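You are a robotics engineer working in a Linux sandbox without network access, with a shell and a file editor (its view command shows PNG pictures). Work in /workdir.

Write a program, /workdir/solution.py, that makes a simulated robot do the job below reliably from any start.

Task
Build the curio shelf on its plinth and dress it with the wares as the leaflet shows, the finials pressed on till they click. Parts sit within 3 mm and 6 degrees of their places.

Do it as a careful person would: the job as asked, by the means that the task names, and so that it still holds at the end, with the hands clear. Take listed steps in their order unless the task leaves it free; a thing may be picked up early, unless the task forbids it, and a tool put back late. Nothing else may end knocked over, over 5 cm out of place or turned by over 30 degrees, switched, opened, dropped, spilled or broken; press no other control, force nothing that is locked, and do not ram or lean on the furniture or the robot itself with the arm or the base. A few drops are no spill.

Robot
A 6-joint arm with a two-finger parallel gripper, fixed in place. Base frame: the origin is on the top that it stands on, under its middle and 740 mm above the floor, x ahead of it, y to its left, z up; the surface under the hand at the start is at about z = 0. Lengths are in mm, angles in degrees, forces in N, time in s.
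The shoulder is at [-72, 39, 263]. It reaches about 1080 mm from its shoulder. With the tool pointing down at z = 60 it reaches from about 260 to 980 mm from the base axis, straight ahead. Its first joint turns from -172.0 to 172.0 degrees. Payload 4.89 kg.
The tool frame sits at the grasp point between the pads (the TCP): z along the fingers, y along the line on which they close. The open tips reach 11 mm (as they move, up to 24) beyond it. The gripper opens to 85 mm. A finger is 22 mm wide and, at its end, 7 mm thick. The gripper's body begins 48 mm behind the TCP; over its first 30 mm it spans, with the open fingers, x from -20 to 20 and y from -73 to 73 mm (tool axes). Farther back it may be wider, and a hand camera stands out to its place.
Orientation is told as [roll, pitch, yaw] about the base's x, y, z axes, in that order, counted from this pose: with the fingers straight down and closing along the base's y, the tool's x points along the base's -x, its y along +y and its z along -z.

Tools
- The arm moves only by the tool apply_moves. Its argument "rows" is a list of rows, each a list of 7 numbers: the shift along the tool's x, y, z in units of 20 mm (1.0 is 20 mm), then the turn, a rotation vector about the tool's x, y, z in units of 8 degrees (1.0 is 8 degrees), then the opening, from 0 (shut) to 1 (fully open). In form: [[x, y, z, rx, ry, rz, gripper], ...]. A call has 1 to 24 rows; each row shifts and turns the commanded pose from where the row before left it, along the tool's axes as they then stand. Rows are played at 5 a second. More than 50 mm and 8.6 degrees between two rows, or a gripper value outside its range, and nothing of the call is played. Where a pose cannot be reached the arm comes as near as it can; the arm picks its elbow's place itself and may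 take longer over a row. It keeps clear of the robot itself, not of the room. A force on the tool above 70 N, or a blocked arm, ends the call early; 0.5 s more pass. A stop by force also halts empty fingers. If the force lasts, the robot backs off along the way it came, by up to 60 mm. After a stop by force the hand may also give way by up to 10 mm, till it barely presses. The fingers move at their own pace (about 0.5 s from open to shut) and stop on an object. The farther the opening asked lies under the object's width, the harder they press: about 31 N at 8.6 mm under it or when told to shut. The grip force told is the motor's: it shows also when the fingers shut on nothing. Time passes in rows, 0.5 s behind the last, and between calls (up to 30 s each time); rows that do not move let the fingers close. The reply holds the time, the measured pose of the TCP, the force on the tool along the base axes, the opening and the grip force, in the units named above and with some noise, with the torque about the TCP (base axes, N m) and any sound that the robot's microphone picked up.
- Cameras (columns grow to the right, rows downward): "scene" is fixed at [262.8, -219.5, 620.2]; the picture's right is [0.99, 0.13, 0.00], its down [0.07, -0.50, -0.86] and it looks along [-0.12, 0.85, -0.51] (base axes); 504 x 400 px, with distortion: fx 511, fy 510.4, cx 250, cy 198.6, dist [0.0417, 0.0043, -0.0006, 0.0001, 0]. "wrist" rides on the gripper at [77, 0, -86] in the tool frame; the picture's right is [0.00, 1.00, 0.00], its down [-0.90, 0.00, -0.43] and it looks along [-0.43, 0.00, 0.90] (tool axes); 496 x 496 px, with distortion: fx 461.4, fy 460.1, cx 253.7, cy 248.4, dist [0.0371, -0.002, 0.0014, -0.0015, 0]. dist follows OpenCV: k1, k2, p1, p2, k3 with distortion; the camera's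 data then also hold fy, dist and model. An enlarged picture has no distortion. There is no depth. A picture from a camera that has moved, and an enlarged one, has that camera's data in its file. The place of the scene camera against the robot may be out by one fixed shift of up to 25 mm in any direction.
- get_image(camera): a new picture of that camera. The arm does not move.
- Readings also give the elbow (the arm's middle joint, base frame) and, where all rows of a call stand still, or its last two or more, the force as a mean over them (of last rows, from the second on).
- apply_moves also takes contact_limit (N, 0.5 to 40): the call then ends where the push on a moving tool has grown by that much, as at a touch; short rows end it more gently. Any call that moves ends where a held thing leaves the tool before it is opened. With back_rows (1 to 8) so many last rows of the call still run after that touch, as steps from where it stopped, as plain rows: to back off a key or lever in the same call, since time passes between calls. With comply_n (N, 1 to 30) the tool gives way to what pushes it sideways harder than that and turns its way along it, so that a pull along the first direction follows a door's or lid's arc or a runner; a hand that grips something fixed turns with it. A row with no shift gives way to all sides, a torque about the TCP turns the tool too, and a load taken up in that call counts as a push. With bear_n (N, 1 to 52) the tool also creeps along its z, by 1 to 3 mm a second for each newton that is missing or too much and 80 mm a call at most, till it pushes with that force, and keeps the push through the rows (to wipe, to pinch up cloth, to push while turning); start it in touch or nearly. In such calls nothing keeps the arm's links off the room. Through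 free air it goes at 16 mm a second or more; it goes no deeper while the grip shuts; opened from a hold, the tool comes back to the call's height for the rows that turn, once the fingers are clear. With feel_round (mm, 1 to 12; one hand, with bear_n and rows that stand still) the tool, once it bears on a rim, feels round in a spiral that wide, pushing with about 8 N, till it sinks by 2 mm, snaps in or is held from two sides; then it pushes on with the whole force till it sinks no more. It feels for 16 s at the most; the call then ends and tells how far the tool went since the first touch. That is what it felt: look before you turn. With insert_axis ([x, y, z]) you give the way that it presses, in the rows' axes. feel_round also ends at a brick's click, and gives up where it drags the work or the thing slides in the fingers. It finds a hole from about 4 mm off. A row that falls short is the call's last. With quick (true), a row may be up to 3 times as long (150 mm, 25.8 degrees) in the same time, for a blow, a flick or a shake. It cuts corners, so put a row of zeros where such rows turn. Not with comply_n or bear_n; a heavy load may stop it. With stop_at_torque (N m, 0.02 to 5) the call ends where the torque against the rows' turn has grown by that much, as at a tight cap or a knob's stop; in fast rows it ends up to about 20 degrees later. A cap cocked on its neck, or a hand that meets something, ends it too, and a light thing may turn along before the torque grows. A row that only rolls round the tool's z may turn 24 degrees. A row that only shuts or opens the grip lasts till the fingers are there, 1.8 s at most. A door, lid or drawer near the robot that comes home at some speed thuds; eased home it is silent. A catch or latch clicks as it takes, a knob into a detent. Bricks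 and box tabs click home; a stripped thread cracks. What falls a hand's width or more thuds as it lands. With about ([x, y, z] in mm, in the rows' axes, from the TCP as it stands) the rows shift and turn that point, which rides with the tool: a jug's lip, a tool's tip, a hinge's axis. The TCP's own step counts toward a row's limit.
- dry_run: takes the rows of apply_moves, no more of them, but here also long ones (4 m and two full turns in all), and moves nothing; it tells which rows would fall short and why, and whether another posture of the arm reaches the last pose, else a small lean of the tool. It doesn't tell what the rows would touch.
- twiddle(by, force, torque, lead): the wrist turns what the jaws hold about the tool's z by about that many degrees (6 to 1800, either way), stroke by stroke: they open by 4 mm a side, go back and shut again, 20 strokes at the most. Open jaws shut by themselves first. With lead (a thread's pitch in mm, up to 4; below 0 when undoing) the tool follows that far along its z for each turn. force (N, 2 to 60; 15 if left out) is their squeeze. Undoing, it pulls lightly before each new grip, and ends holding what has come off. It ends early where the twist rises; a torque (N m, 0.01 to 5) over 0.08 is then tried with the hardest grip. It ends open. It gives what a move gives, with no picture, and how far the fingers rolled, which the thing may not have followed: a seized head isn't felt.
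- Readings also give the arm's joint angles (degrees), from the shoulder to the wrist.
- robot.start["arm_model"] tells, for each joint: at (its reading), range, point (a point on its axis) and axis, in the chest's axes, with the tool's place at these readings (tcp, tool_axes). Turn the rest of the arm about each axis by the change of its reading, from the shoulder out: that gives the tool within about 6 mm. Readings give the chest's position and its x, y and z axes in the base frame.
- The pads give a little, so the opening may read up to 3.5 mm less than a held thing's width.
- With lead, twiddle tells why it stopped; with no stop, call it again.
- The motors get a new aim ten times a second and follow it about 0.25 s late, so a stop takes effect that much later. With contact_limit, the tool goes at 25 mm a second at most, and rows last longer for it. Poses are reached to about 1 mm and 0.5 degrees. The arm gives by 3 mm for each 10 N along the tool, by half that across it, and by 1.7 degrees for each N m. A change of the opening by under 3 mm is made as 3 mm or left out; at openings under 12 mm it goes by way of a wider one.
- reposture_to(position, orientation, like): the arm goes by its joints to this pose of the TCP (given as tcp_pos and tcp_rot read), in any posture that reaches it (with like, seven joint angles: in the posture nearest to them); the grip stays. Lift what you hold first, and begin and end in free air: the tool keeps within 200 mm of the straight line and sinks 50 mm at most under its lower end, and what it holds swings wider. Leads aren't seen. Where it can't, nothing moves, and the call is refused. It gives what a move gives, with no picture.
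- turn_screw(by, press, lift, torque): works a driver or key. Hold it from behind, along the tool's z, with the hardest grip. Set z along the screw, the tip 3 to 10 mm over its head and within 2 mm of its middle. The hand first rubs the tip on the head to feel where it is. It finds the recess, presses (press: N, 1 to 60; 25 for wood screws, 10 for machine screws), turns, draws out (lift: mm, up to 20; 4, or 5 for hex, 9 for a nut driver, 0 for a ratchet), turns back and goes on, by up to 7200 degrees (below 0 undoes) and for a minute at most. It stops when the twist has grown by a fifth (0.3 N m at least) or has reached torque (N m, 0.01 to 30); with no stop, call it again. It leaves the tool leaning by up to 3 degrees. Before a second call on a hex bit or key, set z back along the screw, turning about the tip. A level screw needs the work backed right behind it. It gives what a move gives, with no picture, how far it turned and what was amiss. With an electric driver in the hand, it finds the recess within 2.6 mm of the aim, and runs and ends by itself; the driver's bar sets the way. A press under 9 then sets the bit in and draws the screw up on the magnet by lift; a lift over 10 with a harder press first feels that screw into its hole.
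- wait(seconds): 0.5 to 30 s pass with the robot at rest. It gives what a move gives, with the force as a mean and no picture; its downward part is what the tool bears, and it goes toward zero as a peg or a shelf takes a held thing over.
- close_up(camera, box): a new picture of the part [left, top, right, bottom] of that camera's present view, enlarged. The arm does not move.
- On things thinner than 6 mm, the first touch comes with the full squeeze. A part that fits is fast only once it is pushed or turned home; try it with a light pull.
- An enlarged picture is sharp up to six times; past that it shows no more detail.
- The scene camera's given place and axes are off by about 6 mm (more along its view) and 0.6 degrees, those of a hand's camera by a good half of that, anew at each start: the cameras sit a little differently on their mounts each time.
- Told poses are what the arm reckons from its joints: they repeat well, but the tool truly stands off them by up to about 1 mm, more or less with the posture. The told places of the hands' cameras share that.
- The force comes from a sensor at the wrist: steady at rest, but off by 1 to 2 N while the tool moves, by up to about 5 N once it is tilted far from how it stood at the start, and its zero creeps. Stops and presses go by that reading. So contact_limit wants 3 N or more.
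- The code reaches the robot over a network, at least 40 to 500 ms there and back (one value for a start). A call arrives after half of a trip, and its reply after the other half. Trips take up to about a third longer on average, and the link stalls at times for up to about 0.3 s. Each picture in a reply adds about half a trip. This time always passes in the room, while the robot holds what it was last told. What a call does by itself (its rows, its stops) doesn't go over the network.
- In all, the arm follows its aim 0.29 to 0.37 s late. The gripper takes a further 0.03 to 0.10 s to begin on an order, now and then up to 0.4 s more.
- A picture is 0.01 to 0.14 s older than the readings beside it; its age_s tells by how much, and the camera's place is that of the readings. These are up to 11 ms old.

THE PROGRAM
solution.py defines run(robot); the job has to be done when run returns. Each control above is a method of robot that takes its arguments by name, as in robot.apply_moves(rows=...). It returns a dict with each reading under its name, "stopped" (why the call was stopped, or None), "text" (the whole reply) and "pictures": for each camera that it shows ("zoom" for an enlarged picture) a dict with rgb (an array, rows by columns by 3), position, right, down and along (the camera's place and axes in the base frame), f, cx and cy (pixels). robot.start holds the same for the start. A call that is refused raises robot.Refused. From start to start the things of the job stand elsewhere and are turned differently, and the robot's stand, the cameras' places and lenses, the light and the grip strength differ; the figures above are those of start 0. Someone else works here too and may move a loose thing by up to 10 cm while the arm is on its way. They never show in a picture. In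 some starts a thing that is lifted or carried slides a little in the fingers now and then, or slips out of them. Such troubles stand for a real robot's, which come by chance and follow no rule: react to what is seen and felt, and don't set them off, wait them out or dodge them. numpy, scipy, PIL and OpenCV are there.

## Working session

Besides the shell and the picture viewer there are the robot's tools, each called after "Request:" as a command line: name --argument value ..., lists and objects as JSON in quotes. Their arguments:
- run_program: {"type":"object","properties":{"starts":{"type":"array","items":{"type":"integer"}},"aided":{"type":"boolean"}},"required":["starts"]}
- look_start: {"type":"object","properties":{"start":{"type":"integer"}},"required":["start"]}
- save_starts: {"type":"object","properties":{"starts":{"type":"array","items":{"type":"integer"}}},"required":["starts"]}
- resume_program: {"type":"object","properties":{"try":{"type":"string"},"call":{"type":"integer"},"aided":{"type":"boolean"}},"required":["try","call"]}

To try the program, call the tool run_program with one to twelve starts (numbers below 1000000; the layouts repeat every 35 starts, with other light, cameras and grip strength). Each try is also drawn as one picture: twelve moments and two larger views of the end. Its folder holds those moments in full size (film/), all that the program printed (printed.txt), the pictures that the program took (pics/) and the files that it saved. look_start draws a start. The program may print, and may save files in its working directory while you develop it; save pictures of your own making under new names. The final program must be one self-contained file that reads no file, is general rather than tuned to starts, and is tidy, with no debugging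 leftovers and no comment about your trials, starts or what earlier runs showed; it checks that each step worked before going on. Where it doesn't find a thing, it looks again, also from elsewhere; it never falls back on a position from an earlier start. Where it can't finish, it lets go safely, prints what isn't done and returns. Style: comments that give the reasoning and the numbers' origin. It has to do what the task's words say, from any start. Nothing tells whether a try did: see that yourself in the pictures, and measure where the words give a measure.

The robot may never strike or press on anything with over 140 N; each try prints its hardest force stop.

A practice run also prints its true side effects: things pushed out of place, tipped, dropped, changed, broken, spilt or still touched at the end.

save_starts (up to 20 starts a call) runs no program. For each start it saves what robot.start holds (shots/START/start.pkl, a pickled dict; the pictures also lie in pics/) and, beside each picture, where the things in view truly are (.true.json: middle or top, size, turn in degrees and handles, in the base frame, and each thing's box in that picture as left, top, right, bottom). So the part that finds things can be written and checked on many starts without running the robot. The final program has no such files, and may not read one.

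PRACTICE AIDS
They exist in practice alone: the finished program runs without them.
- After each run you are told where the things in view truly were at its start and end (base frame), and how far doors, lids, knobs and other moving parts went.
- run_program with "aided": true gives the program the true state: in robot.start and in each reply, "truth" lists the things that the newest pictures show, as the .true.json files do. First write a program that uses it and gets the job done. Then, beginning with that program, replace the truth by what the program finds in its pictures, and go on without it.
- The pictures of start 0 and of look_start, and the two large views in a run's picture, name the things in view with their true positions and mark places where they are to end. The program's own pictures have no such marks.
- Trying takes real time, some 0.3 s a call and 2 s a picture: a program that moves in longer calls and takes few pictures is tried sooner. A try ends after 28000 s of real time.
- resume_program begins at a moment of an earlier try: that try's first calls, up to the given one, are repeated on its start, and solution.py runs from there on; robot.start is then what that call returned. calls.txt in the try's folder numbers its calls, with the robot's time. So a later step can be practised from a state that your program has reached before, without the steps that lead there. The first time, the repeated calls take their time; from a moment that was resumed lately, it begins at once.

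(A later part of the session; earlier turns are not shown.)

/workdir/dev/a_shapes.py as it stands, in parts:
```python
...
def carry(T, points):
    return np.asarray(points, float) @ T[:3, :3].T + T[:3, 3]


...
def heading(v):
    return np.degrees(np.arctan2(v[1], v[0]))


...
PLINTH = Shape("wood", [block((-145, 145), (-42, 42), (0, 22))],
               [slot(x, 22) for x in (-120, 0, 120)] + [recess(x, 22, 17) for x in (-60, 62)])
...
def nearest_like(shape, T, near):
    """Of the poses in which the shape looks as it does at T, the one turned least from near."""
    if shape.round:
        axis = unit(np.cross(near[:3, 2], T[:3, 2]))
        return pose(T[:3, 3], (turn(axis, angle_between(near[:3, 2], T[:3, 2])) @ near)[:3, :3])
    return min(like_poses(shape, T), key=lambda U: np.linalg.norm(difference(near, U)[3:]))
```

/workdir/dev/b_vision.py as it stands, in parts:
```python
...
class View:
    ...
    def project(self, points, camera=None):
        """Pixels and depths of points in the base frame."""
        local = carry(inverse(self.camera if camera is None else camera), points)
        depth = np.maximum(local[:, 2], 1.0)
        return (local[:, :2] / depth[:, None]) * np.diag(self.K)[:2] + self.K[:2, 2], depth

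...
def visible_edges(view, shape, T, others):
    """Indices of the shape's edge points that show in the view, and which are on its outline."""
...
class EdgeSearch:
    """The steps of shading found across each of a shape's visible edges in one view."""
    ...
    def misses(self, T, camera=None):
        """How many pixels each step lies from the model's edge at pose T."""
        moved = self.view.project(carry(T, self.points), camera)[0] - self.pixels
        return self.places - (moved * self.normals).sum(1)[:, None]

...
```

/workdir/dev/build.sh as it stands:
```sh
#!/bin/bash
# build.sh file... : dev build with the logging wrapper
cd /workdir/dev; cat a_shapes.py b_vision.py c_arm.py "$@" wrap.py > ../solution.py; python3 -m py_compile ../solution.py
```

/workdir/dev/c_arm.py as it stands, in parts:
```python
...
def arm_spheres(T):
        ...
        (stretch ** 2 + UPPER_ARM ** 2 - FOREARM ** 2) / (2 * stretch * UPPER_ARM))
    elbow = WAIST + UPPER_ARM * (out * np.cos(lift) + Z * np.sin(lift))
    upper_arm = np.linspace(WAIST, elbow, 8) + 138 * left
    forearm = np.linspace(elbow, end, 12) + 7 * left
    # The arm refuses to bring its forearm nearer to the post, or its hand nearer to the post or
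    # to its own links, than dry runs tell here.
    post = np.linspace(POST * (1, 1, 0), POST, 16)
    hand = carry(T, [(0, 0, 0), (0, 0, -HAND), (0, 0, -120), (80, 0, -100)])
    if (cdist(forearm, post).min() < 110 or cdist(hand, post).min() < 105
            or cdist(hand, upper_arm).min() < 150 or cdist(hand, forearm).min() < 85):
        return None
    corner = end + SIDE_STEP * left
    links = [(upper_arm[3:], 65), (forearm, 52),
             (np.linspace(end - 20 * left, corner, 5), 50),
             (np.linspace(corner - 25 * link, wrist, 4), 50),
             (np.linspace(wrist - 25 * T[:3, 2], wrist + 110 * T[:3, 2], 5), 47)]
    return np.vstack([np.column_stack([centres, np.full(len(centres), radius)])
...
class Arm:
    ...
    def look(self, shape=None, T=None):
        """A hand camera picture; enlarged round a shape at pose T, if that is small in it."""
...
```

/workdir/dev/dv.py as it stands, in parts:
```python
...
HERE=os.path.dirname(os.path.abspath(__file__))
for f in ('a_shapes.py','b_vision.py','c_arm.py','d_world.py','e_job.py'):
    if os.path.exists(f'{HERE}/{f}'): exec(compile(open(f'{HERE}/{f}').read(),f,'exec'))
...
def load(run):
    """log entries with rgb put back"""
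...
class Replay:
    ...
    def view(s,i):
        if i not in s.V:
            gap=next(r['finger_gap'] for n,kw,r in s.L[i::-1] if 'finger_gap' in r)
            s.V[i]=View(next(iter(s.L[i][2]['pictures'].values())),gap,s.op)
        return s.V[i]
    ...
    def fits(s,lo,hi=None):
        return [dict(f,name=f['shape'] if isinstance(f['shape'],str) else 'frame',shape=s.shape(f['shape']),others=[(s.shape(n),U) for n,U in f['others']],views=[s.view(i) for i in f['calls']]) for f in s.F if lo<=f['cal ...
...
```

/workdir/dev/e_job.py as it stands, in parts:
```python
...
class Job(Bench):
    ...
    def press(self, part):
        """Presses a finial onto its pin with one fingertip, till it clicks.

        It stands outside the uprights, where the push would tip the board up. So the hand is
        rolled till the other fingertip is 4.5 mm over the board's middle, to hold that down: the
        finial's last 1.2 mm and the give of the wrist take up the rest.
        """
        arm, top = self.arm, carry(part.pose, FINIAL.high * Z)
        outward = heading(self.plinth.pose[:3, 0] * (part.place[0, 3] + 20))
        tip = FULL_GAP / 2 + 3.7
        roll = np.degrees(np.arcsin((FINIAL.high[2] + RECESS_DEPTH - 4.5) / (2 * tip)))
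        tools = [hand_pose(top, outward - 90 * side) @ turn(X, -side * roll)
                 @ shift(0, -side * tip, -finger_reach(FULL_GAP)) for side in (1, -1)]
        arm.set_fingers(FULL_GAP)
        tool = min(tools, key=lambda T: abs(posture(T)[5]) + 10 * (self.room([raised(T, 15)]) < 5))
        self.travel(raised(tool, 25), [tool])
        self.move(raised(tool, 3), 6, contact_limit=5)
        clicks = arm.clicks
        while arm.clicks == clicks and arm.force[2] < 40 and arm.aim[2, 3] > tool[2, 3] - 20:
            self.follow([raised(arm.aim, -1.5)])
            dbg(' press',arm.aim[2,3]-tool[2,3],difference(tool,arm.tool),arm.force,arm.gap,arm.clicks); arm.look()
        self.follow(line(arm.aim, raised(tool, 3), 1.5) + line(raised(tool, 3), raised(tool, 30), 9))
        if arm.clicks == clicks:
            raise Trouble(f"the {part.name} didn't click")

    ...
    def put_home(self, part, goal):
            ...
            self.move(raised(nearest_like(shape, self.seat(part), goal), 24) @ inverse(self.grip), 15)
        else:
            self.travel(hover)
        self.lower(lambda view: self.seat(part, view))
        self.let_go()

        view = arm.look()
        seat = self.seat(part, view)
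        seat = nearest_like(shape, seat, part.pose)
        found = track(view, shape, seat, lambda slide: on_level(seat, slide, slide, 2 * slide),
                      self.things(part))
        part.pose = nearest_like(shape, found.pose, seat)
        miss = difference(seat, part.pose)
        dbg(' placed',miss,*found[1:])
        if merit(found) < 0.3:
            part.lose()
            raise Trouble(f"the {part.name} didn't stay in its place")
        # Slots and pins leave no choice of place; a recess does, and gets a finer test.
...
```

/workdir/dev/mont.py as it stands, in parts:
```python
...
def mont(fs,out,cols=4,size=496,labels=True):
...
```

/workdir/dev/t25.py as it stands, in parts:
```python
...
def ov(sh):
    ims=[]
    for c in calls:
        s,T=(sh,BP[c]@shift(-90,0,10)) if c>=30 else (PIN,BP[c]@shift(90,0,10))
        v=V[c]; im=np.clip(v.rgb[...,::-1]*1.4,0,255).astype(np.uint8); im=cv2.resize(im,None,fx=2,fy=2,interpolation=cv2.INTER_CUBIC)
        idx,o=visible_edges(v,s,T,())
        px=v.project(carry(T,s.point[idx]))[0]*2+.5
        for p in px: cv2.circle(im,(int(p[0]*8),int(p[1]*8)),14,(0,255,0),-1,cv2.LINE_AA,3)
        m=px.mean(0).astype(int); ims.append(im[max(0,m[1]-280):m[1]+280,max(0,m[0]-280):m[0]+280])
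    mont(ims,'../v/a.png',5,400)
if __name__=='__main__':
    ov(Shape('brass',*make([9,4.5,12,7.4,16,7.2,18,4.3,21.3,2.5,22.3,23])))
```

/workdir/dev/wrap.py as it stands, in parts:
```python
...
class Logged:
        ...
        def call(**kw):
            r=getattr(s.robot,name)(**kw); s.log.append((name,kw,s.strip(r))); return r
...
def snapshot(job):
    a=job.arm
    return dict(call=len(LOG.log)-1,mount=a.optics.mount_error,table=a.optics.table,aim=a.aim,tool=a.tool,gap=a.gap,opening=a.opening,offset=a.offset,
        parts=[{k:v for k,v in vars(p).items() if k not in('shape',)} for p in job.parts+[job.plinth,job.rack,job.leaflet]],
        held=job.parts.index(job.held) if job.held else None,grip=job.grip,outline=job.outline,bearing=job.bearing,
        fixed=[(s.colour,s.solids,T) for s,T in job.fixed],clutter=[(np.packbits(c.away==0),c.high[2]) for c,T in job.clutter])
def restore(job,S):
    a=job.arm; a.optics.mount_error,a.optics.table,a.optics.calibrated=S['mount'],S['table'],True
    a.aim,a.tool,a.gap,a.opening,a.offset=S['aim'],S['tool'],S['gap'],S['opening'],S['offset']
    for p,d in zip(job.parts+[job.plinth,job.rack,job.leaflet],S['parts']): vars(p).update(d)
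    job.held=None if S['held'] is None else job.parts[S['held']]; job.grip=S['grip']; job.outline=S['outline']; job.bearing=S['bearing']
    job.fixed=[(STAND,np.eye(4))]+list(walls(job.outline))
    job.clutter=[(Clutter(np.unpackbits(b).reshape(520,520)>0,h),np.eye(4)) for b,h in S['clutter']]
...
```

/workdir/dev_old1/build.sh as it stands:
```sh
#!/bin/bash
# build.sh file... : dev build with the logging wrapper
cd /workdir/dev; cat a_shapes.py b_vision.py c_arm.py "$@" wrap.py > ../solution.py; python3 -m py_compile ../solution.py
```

View /workdir/v/a.png

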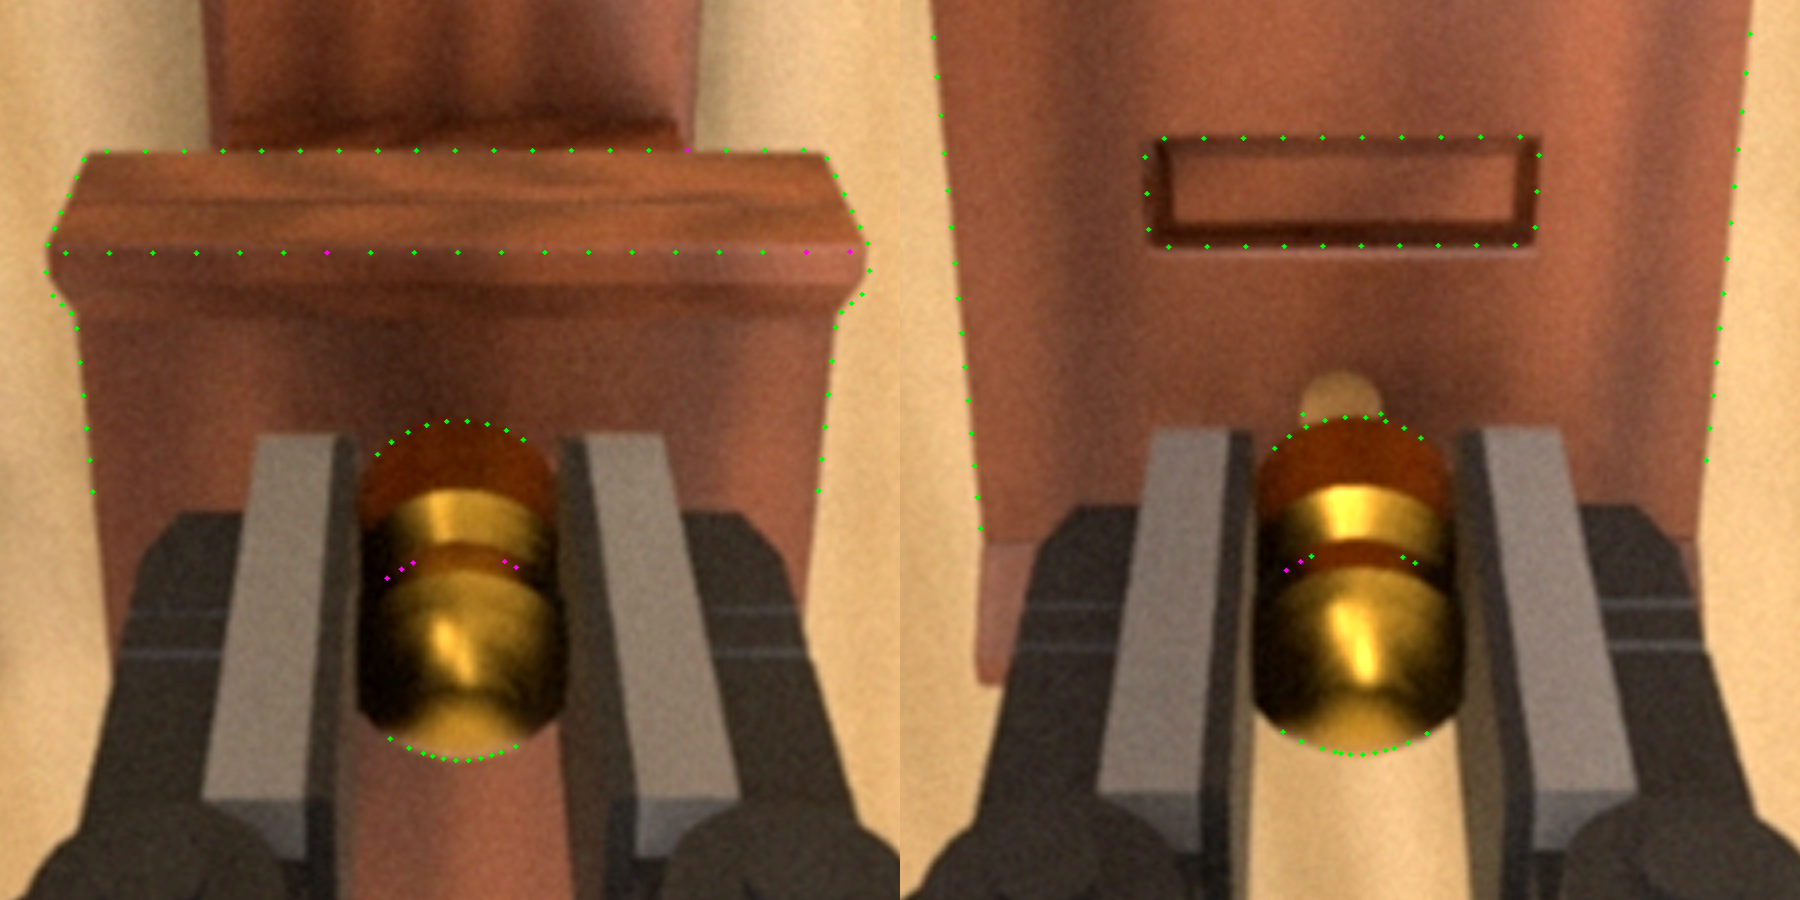

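```bash
cd /workdir/dev; cat > ed.py <<'E'
def sub(f,a,b,n=1):
    s=open(f).read(); assert s.count(a)>=1,(f,a); open(f,'w').write(s.replace(a,b) if n==0 else s.replace(a,b,n))
def cut(f,a,b,new):
    s=open(f).read(); i=s.index(a); j=s.index(b,i) if b else len(s); open(f,'w').write(s[:i]+new+s[j:])
E
python3 - <<'E'
from ed import *
sub('wrap.py',"if k not in('shape',)}","if k not in('shape','place')}")
sub('wrap.py',"vars(p).update(d)","vars(p).update({k:v for k,v in d.items() if k!='place'})")
sub('e_job.py','''        seat = nearest_like(shape, seat, part.pose)
''','')
sub('e_job.py','arm.clicks); arm.look()','arm.clicks)')
sub('c_arm.py','cdist(forearm, post).min() < 110','cdist(forearm, post).min() < 102')
E
./build.sh d_world.py e_job.py
```

```text
(no output)
```

Request:
run_program --starts '[0,1,2,3,4,5]' --aided true

```text
start 0: the program ran to its end; ended at 381 s after 241 calls; force stops 0; side effects: cs cup white is still touched; picture: runs/030_start0/film.png
truly, at the start (base frame, mm): shelf plinth middle [241.0, 595.0, 11.0], turned 47.0 degrees; medium upright middle [-28.0, 507.0, 48.0], turned 56.0 degrees; medium upright middle [8.0, 560.0, 48.0], turned 56.0 degrees; tallest upright middle [-64.0, 454.0, 73.0], turned 56.0 degrees; short upright middle [26.0, 587.0, 38.0], turned 56.0 degrees; tall upright middle [-46.0, 480.0, 63.0], turned 56.0 degrees; short upright middle [-10.0, 533.0, 38.0], turned 56.0 degrees; long shelf board middle [415.0, 858.0, 5.0], turned -127.0 degrees; short shelf board middle [263.0, 869.0, 5.0], turned 47.0 degrees; top shelf board middle [108.0, 731.0, 9.0], turned 46.0 degrees; show cup middle [-202.0, 488.0, 14.0], turned -48.0 degrees; show cup middle [-120.0, 569.0, 14.0],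 turned -108.0 degrees; show cup middle [127.0, 413.0, 14.0], turned 82.0 degrees; bud vase middle [344.0, 562.0, 40.0], turned 63.0 degrees; show teapot middle [522.0, 726.0, 25.0], turned -107.0 degrees; show teapot lid middle [479.0, 804.0, 14.0], turned -39.0 degrees
truly, at the end (base frame, mm): shelf plinth middle [241.0, 595.0, 11.0], turned 47.0 degrees; medium upright middle [161.0, 507.0, 52.0], turned 47.0 degrees; medium upright middle [242.0, 595.0, 52.0], turned 47.0 degrees; tallest upright middle [323.0, 683.0, 77.0], turned 47.0 degrees; short upright middle [26.0, 587.0, 38.0], turned 56.0 degrees; tall upright middle [180.0, 527.0, 137.0], turned 47.0 degrees; short upright middle [-10.0, 534.0, 38.0], turned 56.0 degrees; long shelf board middle [210.0, 559.0, 87.0], turned 47.0 degrees; short shelf board middle [263.0, 869.0, 5.0], turned 47.0 degrees; top shelf board middle [108.0, 731.0, 9.0], turned 46.0 degrees; show cup middle [201.0, 552.0, 33.0], turned -85.0 degrees; show cup middle [209.0, 559.0, 109.0], turned -158.0 degrees; show cup middle [127.0, 413.0, 14.0], turned 82.0 degrees; bud vase middle [285.0, 642.0, 59.0], turned 75.0 degrees; show teapot middle [522.0, 726.0, 25.0], turned -107.0 degrees; show teapot lid middle [479.0, 804.0, 14.0], turned -39.0 degrees
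Trying again: the white cup doesn't show in the fingers as it should.
 1591, in line_up | self.see_held(view) | File "solution.py", line 1499, in see_held | raise Trouble(f"the {part.name} doesn't show in the fingers as it should") | <run_path>.Trouble: the white cup doesn't show in the fingers as it should |  | During handling of the above exception, another exception occurred: |  | Traceback (most recent call last): | File "solution.py", line 1766, in run | try: _run(LOG) | File "solution.py", line 1746, in run | job.build() | File "solution.py", line 1736, in build | self.recover() | File "solution.py", line 1722, in recover | raise SystemExit | SystemExit | 
calls 242 real 249 cpu 50

start 1: the program ran to its end; ended at 330 s after 176 calls; force stops 0; side effects: none; picture: runs/030_start1/film.png
truly, at the start (base frame, mm): shelf plinth middle [64.0, -612.0, 11.0], turned 173.0 degrees; medium upright middle [416.0, -305.0, 48.0], turned -103.0 degrees; medium upright middle [402.0, -368.0, 48.0], turned -103.0 degrees; tallest upright middle [430.0, -243.0, 73.0], turned -103.0 degrees; short upright middle [395.0, -399.0, 38.0], turned -103.0 degrees; tall upright middle [423.0, -274.0, 63.0], turned -103.0 degrees; short upright middle [409.0, -336.0, 38.0], turned -103.0 degrees; long shelf board middle [383.0, -828.0, 5.0], turned -86.0 degrees; short shelf board middle [518.0, -882.0, 5.0], turned -32.0 degrees; top shelf board middle [417.0, -596.0, 9.0], turned -97.0 degrees; show cup middle [251.0, -465.0, 14.0], turned -96.0 degrees; show cup middle [269.0, -363.0, 14.0], turned 163.0 degrees; show cup middle [34.0, -464.0, 14.0], turned -30.0 degrees; bud vase middle [303.0, -248.0, 40.0], turned 119.0 degrees; show teapot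 middle [231.0, -784.0, 25.0], turned 157.0 degrees; show teapot lid middle [307.0, -695.0, 14.0], turned 132.0 degrees
truly, at the end (base frame, mm): shelf plinth middle [64.0, -612.0, 11.0], turned 173.0 degrees; medium upright middle [183.0, -626.0, 52.0], turned -7.0 degrees; medium upright middle [63.0, -612.0, 52.0], turned 173.0 degrees; tallest upright middle [-55.0, -599.0, 77.0], turned 174.0 degrees; short upright middle [395.0, -399.0, 38.0], turned -103.0 degrees; short upright middle [409.0, -336.0, 38.0], turned -103.0 degrees; long shelf board middle [383.0, -828.0, 5.0], turned -86.0 degrees; short shelf board middle [518.0, -882.0, 5.0], turned -32.0 degrees; top shelf board middle [417.0, -596.0, 9.0], turned -97.0 degrees; show cup middle [178.0, -452.0, 14.0], turned -103.0 degrees; show cup middle [269.0, -363.0, 14.0], turned 163.0 degrees; show cup middle [34.0, -464.0, 14.0], turned -30.0 degrees; bud vase middle [303.0, -248.0, 40.0], turned 119.0 degrees; show teapot middle [231.0, -784.0, 25.0], turned 157.0 degrees; show teapot lid middle [307.0, -695.0, 14.0], turned 132.0 degrees; brass finial middle [52.0, -846.0, 8.0], turned -105.0 degrees
Trying again: the red cup isn't between the fingers.
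File "solution.py", line 1746, in run | job.build() | File "solution.py", line 1732, in build | self.advance(part) | File "solution.py", line 1706, in advance | self.look_round(part) | File "solution.py", line 1540, in look_round | if apart(p.pose, part.pose) < 250 and not self.refit(p, view): | File "solution.py", line 73, in apart | return np.linalg.norm(A[:3, 3] - B[:3, 3]) | TypeError: 'NoneType' object is not subscriptable | 
calls 177 real 210 cpu 44

start 2: the program ran to its end; ended at 406 s after 260 calls; force stops 0; side effects: cs up e is still touched; picture: runs/030_start2/film.png
truly, at the start (base frame, mm): shelf plinth middle [131.0, -632.0, 11.0], turned 167.0 degrees; medium upright middle [358.0, -271.0, 48.0], turned -97.0 degrees; medium upright middle [350.0, -334.0, 48.0], turned -97.0 degrees; tallest upright middle [366.0, -207.0, 73.0], turned -97.0 degrees; short upright middle [346.0, -366.0, 38.0], turned -97.0 degrees; tall upright middle [362.0, -239.0, 63.0], turned -97.0 degrees; short upright middle [354.0, -303.0, 38.0], turned -97.0 degrees; long shelf board middle [354.0, -831.0, 5.0], turned -89.0 degrees; short shelf board middle [450.0, -800.0, 5.0], turned -90.0 degrees; top shelf board middle [370.0, -594.0, 9.0], turned -73.0 degrees; show cup middle [162.0, -505.0, 14.0], turned 49.0 degrees; show cup middle [159.0, -368.0, 14.0], turned -140.0 degrees; show cup middle [253.0, -367.0, 14.0], turned 28.0 degrees; bud vase middle [207.0, -284.0, 40.0], turned 124.0 degrees; show teapot middle [204.0, -842.0, 25.0], turned -139.0 degrees; show teapot lid middle [258.0, -932.0, 14.0], turned 13.0 degrees
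truly, at the end (base frame, mm): shelf plinth middle [131.0, -632.0, 11.0], turned 167.0 degrees; medium upright middle [247.0, -659.0, 52.0], turned -13.0 degrees; medium upright middle [130.0, -632.0, 52.0], turned -13.0 degrees; tallest upright middle [14.0, -605.0, 77.0], turned 167.0 degrees; short upright middle [346.0, -366.0, 38.0], turned -97.0 degrees; tall upright middle [216.0, -651.0, 157.0], turned -13.0 degrees; short upright middle [354.0, -303.0, 38.0], turned -97.0 degrees; long shelf board middle [177.0, -643.0, 87.0], turned 167.0 degrees; short shelf board middle [450.0, -800.0, 5.0], turned -90.0 degrees; top shelf board middle [370.0, -594.0, 9.0], turned -73.0 degrees; show cup middle [253.0, -367.0, 14.0], turned 28.0 degrees; bud vase middle [70.0, -619.0, 59.0], turned -168.0 degrees; show teapot middle [204.0, -842.0, 25.0], turned -139.0 degrees; show teapot lid middle [258.0, -932.0, 14.0], turned 13.0 degrees; brass finial middle [536.0, -857.0, 8.0], turned 132.0 degrees; brass finial middle [381.0, -948.0, 8.0], turned 165.0 degrees
Trying again: the tall upright doesn't sit well.
Trying again: the tall upright doesn't go into its place.
ne 1666, in put_home | self.lower(lambda view: self.seat(part, view)) | File "solution.py", line 1619, in lower | raise Trouble(f"the {part.name} doesn't go into its place") | <run_path>.Trouble: the tall upright doesn't go into its place |  | During handling of the above exception, another exception occurred: |  | Traceback (most recent call last): | File "solution.py", line 1766, in run | try: _run(LOG) | File "solution.py", line 1746, in run | job.build() | File "solution.py", line 1736, in build | self.recover() | File "solution.py", line 1722, in recover | raise SystemExit | SystemExit | 
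calls 261 real 268 cpu 51

start 3: the program ran to its end; ended at 349 s after 235 calls; force stops 0; side effects: cs cup white is still touched; picture: runs/030_start3/film.png
truly, at the start (base frame, mm): shelf plinth middle [508.0, -184.0, 11.0], turned -50.0 degrees; medium upright middle [406.0, 109.0, 48.0], turned -44.0 degrees; medium upright middle [452.0, 64.0, 48.0], turned -44.0 degrees; tallest upright middle [360.0, 153.0, 73.0], turned -44.0 degrees; short upright middle [475.0, 42.0, 38.0], turned -44.0 degrees; tall upright middle [383.0, 131.0, 63.0], turned -44.0 degrees; short upright middle [429.0, 87.0, 38.0], turned -44.0 degrees; long shelf board middle [753.0, -239.0, 5.0], turned -44.0 degrees; short shelf board middle [906.0, -218.0, 5.0], turned 153.0 degrees; top shelf board middle [623.0, -47.0, 9.0], turned -51.0 degrees; show cup middle [300.0, -58.0, 14.0], turned 57.0 degrees; show cup middle [365.0, -220.0, 14.0], turned 141.0 degrees; show cup middle [478.0, -327.0, 14.0], turned 121.0 degrees; bud vase middle [437.0, 203.0, 40.0], turned 152.0 degrees; show teapot middle [646.0, -396.0, 25.0], turned -147.0 degrees; show teapot lid middle [533.0, -374.0, 14.0], turned 148.0 degrees
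truly, at the end (base frame, mm): shelf plinth middle [508.0, -184.0, 11.0], turned -50.0 degrees; medium upright middle [432.0, -91.0, 52.0], turned -50.0 degrees; tallest upright middle [584.0, -276.0, 77.0], turned -50.0 degrees; short upright middle [475.0, 42.0, 38.0], turned -44.0 degrees; tall upright middle [450.0, -112.0, 137.0], turned -51.0 degrees; short upright middle [429.0, 87.0, 38.0], turned -44.0 degrees; long shelf board middle [478.0, -147.0, 87.0], turned -51.0 degrees; short shelf board middle [906.0, -218.0, 5.0], turned 153.0 degrees; top shelf board middle [623.0, -47.0, 9.0], turned -51.0 degrees; show cup middle [477.0, -146.0, 109.0], turned 149.0 degrees; show cup middle [478.0, -327.0, 14.0], turned 121.0 degrees; bud vase middle [549.0, -232.0, 59.0], turned 106.0 degrees; show teapot middle [646.0, -396.0, 25.0], turned -147.0 degrees; show teapot lid middle [533.0, -374.0, 14.0], turned 148.0 degrees; brass finial middle [732.0, -434.0, 8.0], turned 108.0 degrees; upright holder middle [418.0, 98.0, 9.0], turned -44.0 degrees
Trying again: the white cup doesn't show in the fingers as it should.
 1591, in line_up | self.see_held(view) | File "solution.py", line 1499, in see_held | raise Trouble(f"the {part.name} doesn't show in the fingers as it should") | <run_path>.Trouble: the white cup doesn't show in the fingers as it should |  | During handling of the above exception, another exception occurred: |  | Traceback (most recent call last): | File "solution.py", line 1766, in run | try: _run(LOG) | File "solution.py", line 1746, in run | job.build() | File "solution.py", line 1736, in build | self.recover() | File "solution.py", line 1722, in recover | raise SystemExit | SystemExit | 
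calls 236 real 251 cpu 52

start 4: the program ran to its end; ended at 471 s after 241 calls; force stops 0; side effects: cs cup white is still touched; picture: runs/030_start4/film.png
truly, at the start (base frame, mm): shelf plinth middle [162.0, -504.0, 11.0], turned -11.0 degrees; medium upright middle [384.0, -325.0, 48.0], turned -75.0 degrees; medium upright middle [401.0, -386.0, 48.0], turned -75.0 degrees; tallest upright middle [367.0, -263.0, 73.0], turned -75.0 degrees; short upright middle [410.0, -417.0, 38.0], turned -75.0 degrees; tall upright middle [376.0, -294.0, 63.0], turned -75.0 degrees; short upright middle [393.0, -356.0, 38.0], turned -75.0 degrees; long shelf board middle [317.0, -764.0, 5.0], turned -87.0 degrees; short shelf board middle [405.0, -817.0, 5.0], turned -84.0 degrees; top shelf board middle [431.0, -586.0, 9.0], turned -89.0 degrees; show cup middle [123.0, -620.0, 14.0], turned 103.0 degrees; show cup middle [200.0, -384.0, 14.0], turned -59.0 degrees; show cup middle [204.0, -643.0, 14.0], turned -59.0 degrees; bud vase middle [212.0, -296.0, 40.0], turned 68.0 degrees; show teapot middle [59.0, -768.0, 25.0], turned 59.0 degrees; show teapot lid middle [239.0, -874.0, 14.0], turned 171.0 degrees
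truly, at the end (base frame, mm): shelf plinth middle [162.0, -504.0, 11.0], turned -11.0 degrees; medium upright middle [45.0, -482.0, 52.0], turned -11.0 degrees; medium upright middle [162.0, -504.0, 52.0], turned -10.0 degrees; tallest upright middle [280.0, -526.0, 77.0], turned -11.0 degrees; short upright middle [410.0, -417.0, 38.0], turned -75.0 degrees; tall upright middle [72.0, -486.0, 137.0], turned 169.0 degrees; short upright middle [393.0, -356.0, 38.0], turned -75.0 degrees; long shelf board middle [115.0, -495.0, 87.0], turned -11.0 degrees; short shelf board middle [405.0, -817.0, 5.0], turned -84.0 degrees; top shelf board middle [431.0, -586.0, 9.0], turned -89.0 degrees; show cup middle [103.0, -493.0, 33.0], turned 32.0 degrees; show cup middle [116.0, -494.0, 120.0], turned 10.0 degrees; show cup middle [204.0, -643.0, 14.0], turned -59.0 degrees; bud vase middle [224.0, -516.0, 59.0], turned 102.0 degrees; show teapot middle [59.0, -768.0, 25.0], turned 59.0 degrees; show teapot lid middle [239.0, -874.0, 14.0], turned 171.0 degrees
Trying again: the vase slipped out of the fingers.
Trying again: the white cup doesn't show in the fingers as it should.
 1591, in line_up | self.see_held(view) | File "solution.py", line 1499, in see_held | raise Trouble(f"the {part.name} doesn't show in the fingers as it should") | <run_path>.Trouble: the white cup doesn't show in the fingers as it should |  | During handling of the above exception, another exception occurred: |  | Traceback (most recent call last): | File "solution.py", line 1766, in run | try: _run(LOG) | File "solution.py", line 1746, in run | job.build() | File "solution.py", line 1736, in build | self.recover() | File "solution.py", line 1722, in recover | raise SystemExit | SystemExit | 
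calls 242 real 278 cpu 51

start 5: the program ran to its end; ended at 183 s after 122 calls; force stops 0; side effects: cs up a is still touched; picture: runs/030_start5/film.png
truly, at the start (base frame, mm): shelf plinth middle [592.0, -225.0, 11.0], turned -44.0 degrees; medium upright middle [518.0, 63.0, 48.0], turned -40.0 degrees; medium upright middle [567.0, 22.0, 48.0], turned -40.0 degrees; tallest upright middle [469.0, 104.0, 73.0], turned -40.0 degrees; short upright middle [592.0, 1.0, 38.0], turned -40.0 degrees; tall upright middle [494.0, 83.0, 63.0], turned -40.0 degrees; short upright middle [543.0, 42.0, 38.0], turned -40.0 degrees; long shelf board middle [862.0, -379.0, 5.0], turned -54.0 degrees; short shelf board middle [880.0, -252.0, 5.0], turned -40.0 degrees; top shelf board middle [715.0, -128.0, 9.0], turned -60.0 degrees; show cup middle [499.0, -303.0, 14.0], turned -34.0 degrees; show cup middle [425.0, -251.0, 14.0], turned 141.0 degrees; show cup middle [392.0, 19.0, 14.0], turned -11.0 degrees; bud vase middle [312.0, -108.0, 40.0], turned -116.0 degrees; show teapot middle [640.0, -441.0, 25.0], turned 10.0 degrees; show teapot lid middle [807.0, -539.0, 14.0], turned -172.0 degrees
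truly, at the end (base frame, mm): shelf plinth middle [592.0, -225.0, 11.0], turned -44.0 degrees; medium upright middle [506.0, -142.0, 71.0], turned -44.0 degrees; medium upright middle [567.0, 22.0, 48.0], turned -40.0 degrees; tallest upright middle [469.0, 104.0, 73.0], turned -40.0 degrees; short upright middle [592.0, 1.0, 38.0], turned -40.0 degrees; tall upright middle [494.0, 83.0, 63.0], turned -40.0 degrees; short upright middle [543.0, 42.0, 38.0], turned -40.0 degrees; long shelf board middle [862.0, -379.0, 5.0], turned -54.0 degrees; short shelf board middle [880.0, -252.0, 5.0], turned -40.0 degrees; top shelf board middle [715.0, -128.0, 9.0], turned -60.0 degrees; show cup middle [499.0, -303.0, 14.0], turned -34.0 degrees; show teapot middle [640.0, -441.0, 25.0], turned 10.0 degrees; show teapot lid middle [807.0, -539.0, 14.0], turned -172.0 degrees; brass finial middle [712.0, -490.0, 8.0], turned -115.0 degrees; brass finial middle [979.0, -238.0, 8.0], turned 45.0 degrees; upright holder middle [530.0, 52.0, 9.0], turned -40.0 degrees
Trying again: the left medium upright doesn't go into its place.
, in put_home | self.lower(lambda view: self.seat(part, view)) | File "solution.py", line 1619, in lower | raise Trouble(f"the {part.name} doesn't go into its place") | <run_path>.Trouble: the left medium upright doesn't go into its place |  | During handling of the above exception, another exception occurred: |  | Traceback (most recent call last): | File "solution.py", line 1766, in run | try: _run(LOG) | File "solution.py", line 1746, in run | job.build() | File "solution.py", line 1736, in build | self.recover() | File "solution.py", line 1722, in recover | raise SystemExit | SystemExit | 
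calls 123 real 146 cpu 37
```

```bash
cd /workdir/dev; for s in 5; do echo == $s; cat ../runs/030_start$s/trace.txt | cut -c1-170 | tail -n 72 | grep -v 'refit' | head -42; head -8 ../runs/030_start$s/trace.txt| cut -c1-200; done
```

```text
== 5
[47] find top board [ 714. -128.] 0.89 close [ 714.32 -128.27   -0.69] 120.36 0.95 0.951993 1094.99
[50] find long board [ 861. -379.] 0.88 close [ 861.31 -379.43   -0.43] -53.71 0.77 0.96954143 1074.91
[53] find short board [ 880. -251.] 0.87 close [ 879.67 -251.97   -0.51] -39.99 0.84 0.94596446 774.34
[56] find teapot [ 647. -441.] 0.75 close [ 646.31 -440.76   -0.59] 10.44 0.91 0.9665798 479.96
[59] find vase [ 311. -109.] 0.75 close [ 309.98 -109.06   -0.7 ] -18.48 0.83 0.9894757 199.83
[62] find red cup [ 498. -303.] 0.64 close [ 499.05 -303.87   -0.89] 1.19 0.96 0.96788025 313.51
[65] find white cup [ 424. -252.] 0.95 close [ 424.62 -251.78   -0.49] 0.40 0.95 0.9922196 313.72
[68] find blue cup [391.  19.] 0.75 close [392.25  18.42  -1.47] 0.25 0.98 0.923692 317.32
[71] find lid [ 806. -539.] 0.83 close [ 807.44 -539.63    0.02] -11.15 0.96 1.0 133.12
[74] find left finial [ 706. -500.] 0.87 close [ 716.99 -479.77    7.47] -115.52 0.78 0.99875414 101.56
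[77] find right finial [ 986. -232.] 0.87 close [ 971.13 -246.51    7.49] 55.13 0.92 0.9108285 111.28
[77] == left medium upright home [516.85  62.86  18.21] [ 506.06 -141.84   21.01] [ 0. 90. 31.] [-0. 90. 10.]
[83]  at grip [ 0.22 -0.17 -0.9  -0.02  0.04  0.26]
[84]  gap 57.90 58 [-0.9  0.5  3.3]
[86]  held [-0.56 -0.06 -0.11  0.1   0.29  0.08] 0.77 0.9960428 162.14
[89]  held [-0.08  0.03 -0.13  0.06  0.22  0.04] 0.61 1.0 325.90
[89]  shelf [ 0.51  0.12 -0.32  0.   -0.   -0.03] 0.88 0.99663305 452.86
[89]  miss [-0.68  0.3  12.6  -0.17  0.29  0.12]
[91]  held [ 0.86 -0.07 -0.17 -0.05 -0.52  0.03] 0.77 1.0 325.56
[91]  shelf [ 0.29  0.16 -0.18  0.   -0.    0.01] 0.80 0.9985329 428.93
[91]  miss [ 0.63  0.93  0.4   0.07 -0.59  0.15]
[93]  held [ 0.09 -0.11 -0.15 -0.09  0.06  0.06] 0.74 0.99861807 325.67
[93]  shelf [ 0.2  -0.06 -0.02 -0.    0.    0.02] 0.86 0.9896584 427.33
[93]  miss [ 0.44  0.61  0.34 -0.32 -0.14  0.2 ]
[94] stop stopped in row 7: the force on the tool changed by as much as was asked; the commanded pos [ 506.26 -141.87   83.74] [-0.5  0.3  1.1] 57.90
[94]  down 8.32 [ 0.33 -0.12 -8.32 -0.12  0.15  0.34] [-0.5  0.3  1.1]
[96]  held [ 0.03 -0.2  -0.14 -0.14  0.12 -0.14] 0.72 0.9988357 325.80
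[96]  shelf [-0.57 -0.19 -0.11 -0.   -0.   -0.  ] 0.91 0.9958094 442.92
[96]  miss [ 0.58  0.86  7.91 -0.07  0.28  0.06]
[98]  held [ 0.02  0.01 -0.08 -0.01  0.07  0.02] 0.72 0.9988357 325.94
[98]  shelf [ 0.47  0.07  0.01 -0.    0.   -0.01] 0.88 1.0 426.80
[98]  miss [-0.56  0.21 -0.47 -0.18 -0.04  0.1 ]
[99] stop stopped in row 7: the force on the tool changed by as much as was asked; the commanded pos [ 505.96 -141.57   83.84] [-0.7  1.3  1.3] 57.90
[99]  down 8.30 [ 0.39 -0.03 -8.3   0.14  0.04 -0.06] [-0.7  1.3  1.3]
[101]  held [-0.01 -0.02 -0.07 -0.01  0.07 -0.07] 0.74 0.99942166 326.00
[101]  shelf [-0.12 -0.03  0.   -0.   -0.    0.  ] 0.88 1.0 448.95
[101]  miss [ 0.25 -0.    8.09 -0.19  0.01  0.03]
[103]  held [-0.03 -0.07 -0.03 -0.05  0.08 -0.  ] 0.71 1.0 327.86
[103]  shelf [-0.05 -0.    0.06 -0.   -0.    0.  ] 0.86 1.0 429.35
[103]  miss [ 0.2   0.03 -0.33 -0.26  0.12  0.02]
[104] stop stopped in row 6: the force on the tool changed by as much as was asked; the commanded pos [ 507.26 -143.17   85.24] [0.  0.7 1.3] 57.90
[104]  down 9.54 [-0.46 -0.24 -9.54 -0.1  -0.3   0.01] [0.  0.7 1.3]
[31] table [[-159.0, -9.0], [641.0, -819.0], [1215.0, -251.0], [415.0, 558.0]] [[726.0, -735.0], [489.0, 484.0]]
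[31] find wood [0.81, 0.46, 0.46]
[31] find print [0.86, 0.26, 0.25]
[31] find wood [0.75, 0.44, 0.39]
[44] mount [ 3.17 -0.88  1.35 -0.02  0.05 -0.03] plate 1.0 0.0047814846 4 offset [-1.14 -0.77 -0.56]
[47] find top board [ 714. -128.] 0.89 close [ 714.32 -128.27   -0.69] 120.36 0.95 0.951993 1094.99
[50] find long board [ 861. -379.] 0.88 close [ 861.31 -379.43   -0.43] -53.71 0.77 0.96954143 1074.91
[53] find short board [ 880. -251.] 0.87 close [ 879.67 -251.97   -0.51] -39.99 0.84 0.94596446 774.34
```

```bash
cd /workdir/dev; cat > ov2.py <<'E'
"""ov2.py run call... : all final fits of these calls drawn on the whole picture"""
from dv import *
def picture(R,c,k=2,gain=1.4):
    v=R.view(c); im=np.clip(cv2.resize(v.rgb[...,::-1].copy(),None,fx=k,fy=k,interpolation=cv2.INTER_CUBIC)*gain,0,255).astype(np.uint8)
    last={}
    for f in R.fits(c): last[f['name'],tuple((f['start'][:3,3]/30).round())]=f
    for n,f in last.items():
        s=EdgeSearch(v,f['shape'],f['T'],f['others'],1.0); T=f['T']
        if not len(s.points): continue
        ok=((np.abs(s.misses(T))<np.maximum(0.6*s.scale,1.3)[:,None])&(s.strength>0)).any(1); px=(s.pixels+.5)*k-.5
        for p,o in zip(px,ok): cv2.circle(im,(int(p[0]*8),int(p[1]*8)),12,((0,255,0) if n[0]!='frame' else (255,255,0)) if o else (255,0,255),-1,cv2.LINE_AA,3)
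    cv2.putText(im,'%s %d'%(R.d[-10:],c),(3,25),0,.8,(0,255,255),2)
    return im
if __name__=='__main__':
    ims=[]; R=None
    for a in sys.argv[1:]:
        if '_' in a or R is None: R=Replay(a)
        else: ims.append(picture(R,int(a)))
    n=len(ims); mont(ims,'../v/a.png',min(n,2 if n<5 else 3),(900 if n<3 else 750 if n<5 else 640))
E
python3 ov2.py 030_start5 86 98
```

```text
(no output)
```

View /workdir/v/a.png

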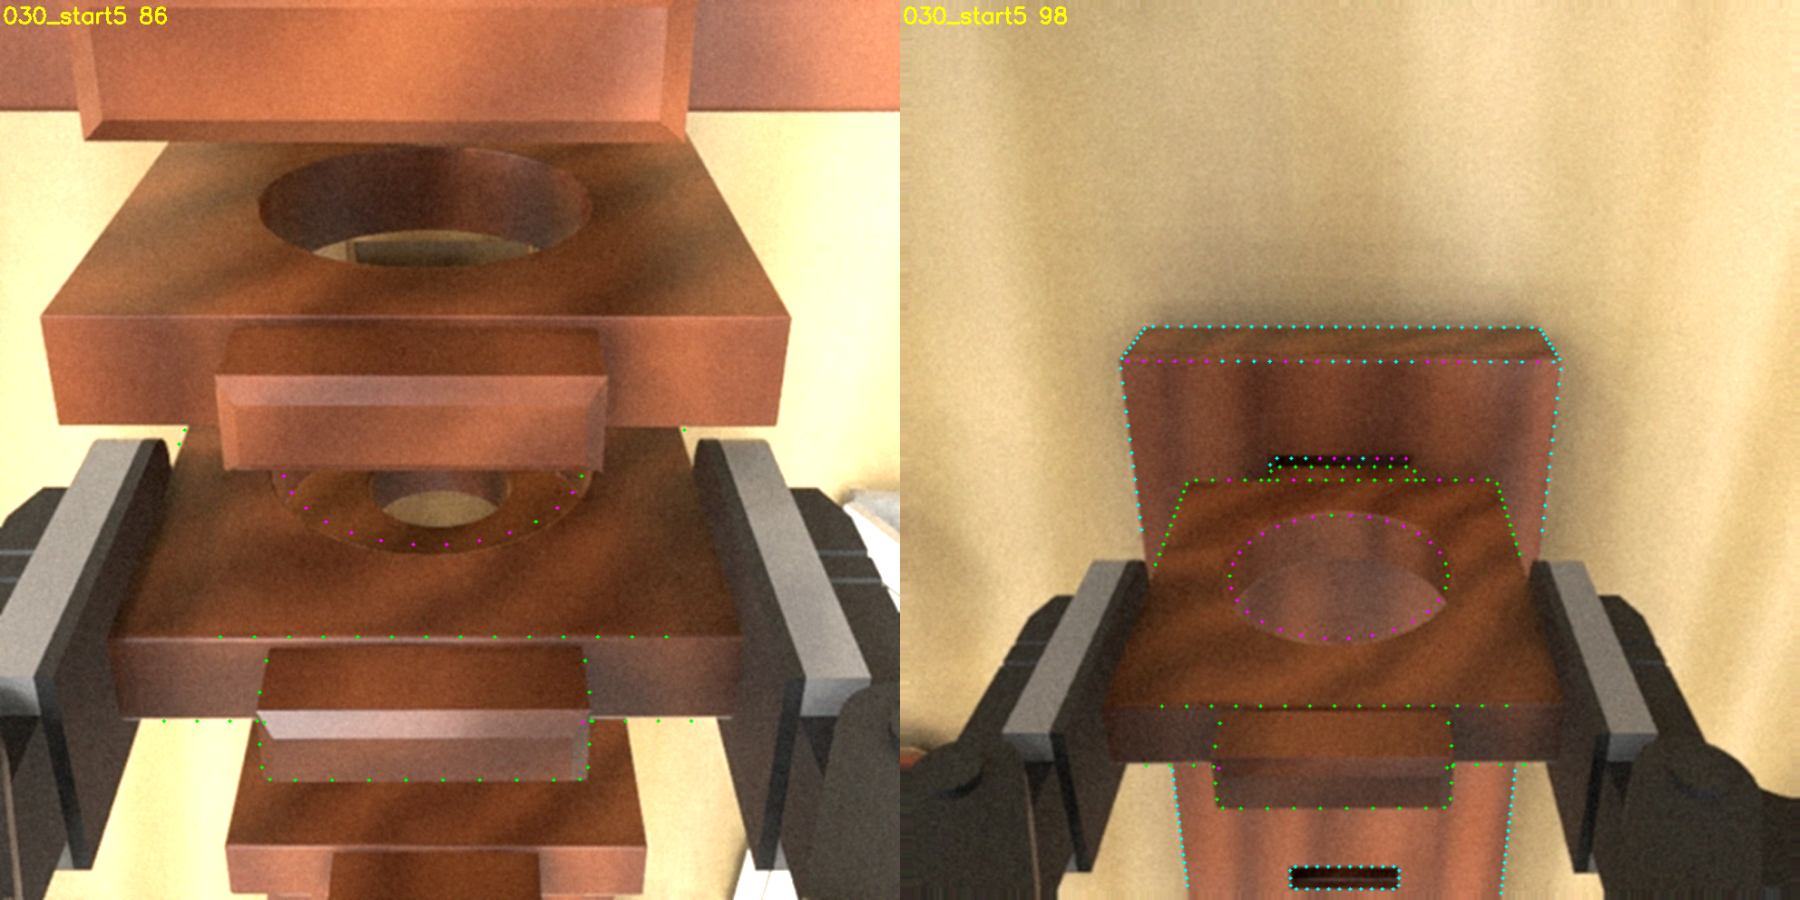

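```bash
cd /workdir/dev; grep down ../runs/030_start5/trace.txt | cut -c1-120; python3 - <<'E'
from ov2 import *
R=Replay('030_start5'); ims=[]
S=pickle.load(open(R.d+'/snaps.pkl','rb'))[0]; P=S['parts'][17]['pose']; print(P[:3,3],heading(P[:3,0]))
cs=[i for i in range(32,45) if R.L[i][2]['pictures']]+[89,98]
for c in cs:
    v=R.view(c); T=P
    if c>80: T=[f for f in R.fits(c) if f['name']=='frame'][-1]['T']
    k=8; im=np.clip(cv2.resize(v.rgb[...,::-1].copy(),None,fx=k,fy=k,interpolation=cv2.INTER_CUBIC)*1.8,0,255).astype(np.uint8)
    idx,o=visible_edges(v,PLINTH,T,())
    for p in (v.project(carry(T,PLINTH.point[idx]))[0]+.5)*k-.5: cv2.circle(im,(int(p[0]*8),int(p[1]*8)),20,(0,255,0),-1,cv2.LINE_AA,3)
    m=(v.project(carry(T,[(-125,0,22)]))[0][0]*k).astype(int); h=450
    im=cv2.copyMakeBorder(im,h,h,h,h,0); ims.append(im[m[1]:m[1]+2*h,m[0]:m[0]+2*h])
mont(ims,'../v/a.png',3,600)
E
```

```text
[94]  down 8.32 [ 0.33 -0.12 -8.32 -0.12  0.15  0.34] [-0.5  0.3  1.1]
[99]  down 8.30 [ 0.39 -0.03 -8.3   0.14  0.04 -0.06] [-0.7  1.3  1.3]
[104]  down 9.54 [-0.46 -0.24 -9.54 -0.1  -0.3   0.01] [0.  0.7 1.3]
[111]  down 7.79 [-0.76  0.13 -7.79  0.14 -0.06  0.11] [ 0.  -1.  -0.8]
[116]  down 9.38 [ 0.03 -0.12 -9.39  0.02  0.06  0.01] [-0.1  0.1  1.2]
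[121]  down 8.09 [ 0.04 -0.01 -8.09 -0.14 -0.06  0.03] [0.1 0.9 1.5]
[ 591.99 -225.62   -0.92] -44.283758193654705Traceback (most recent call last):
  File "<stdin>", line 13, in <module>
  File "/workdir/dev/mont.py", line 7, in mont
    im=cv2.resize(im,None,fx=s,fy=s,interpolation=cv2.INTER_AREA if s<1 else cv2.INTER_CUBIC)
cv2.error: OpenCV(4.12.0) /io/opencv/modules/imgproc/src/resize.cpp:4208: error: (-215:Assertion failed) !ssize.empty() in function 'resize'
```

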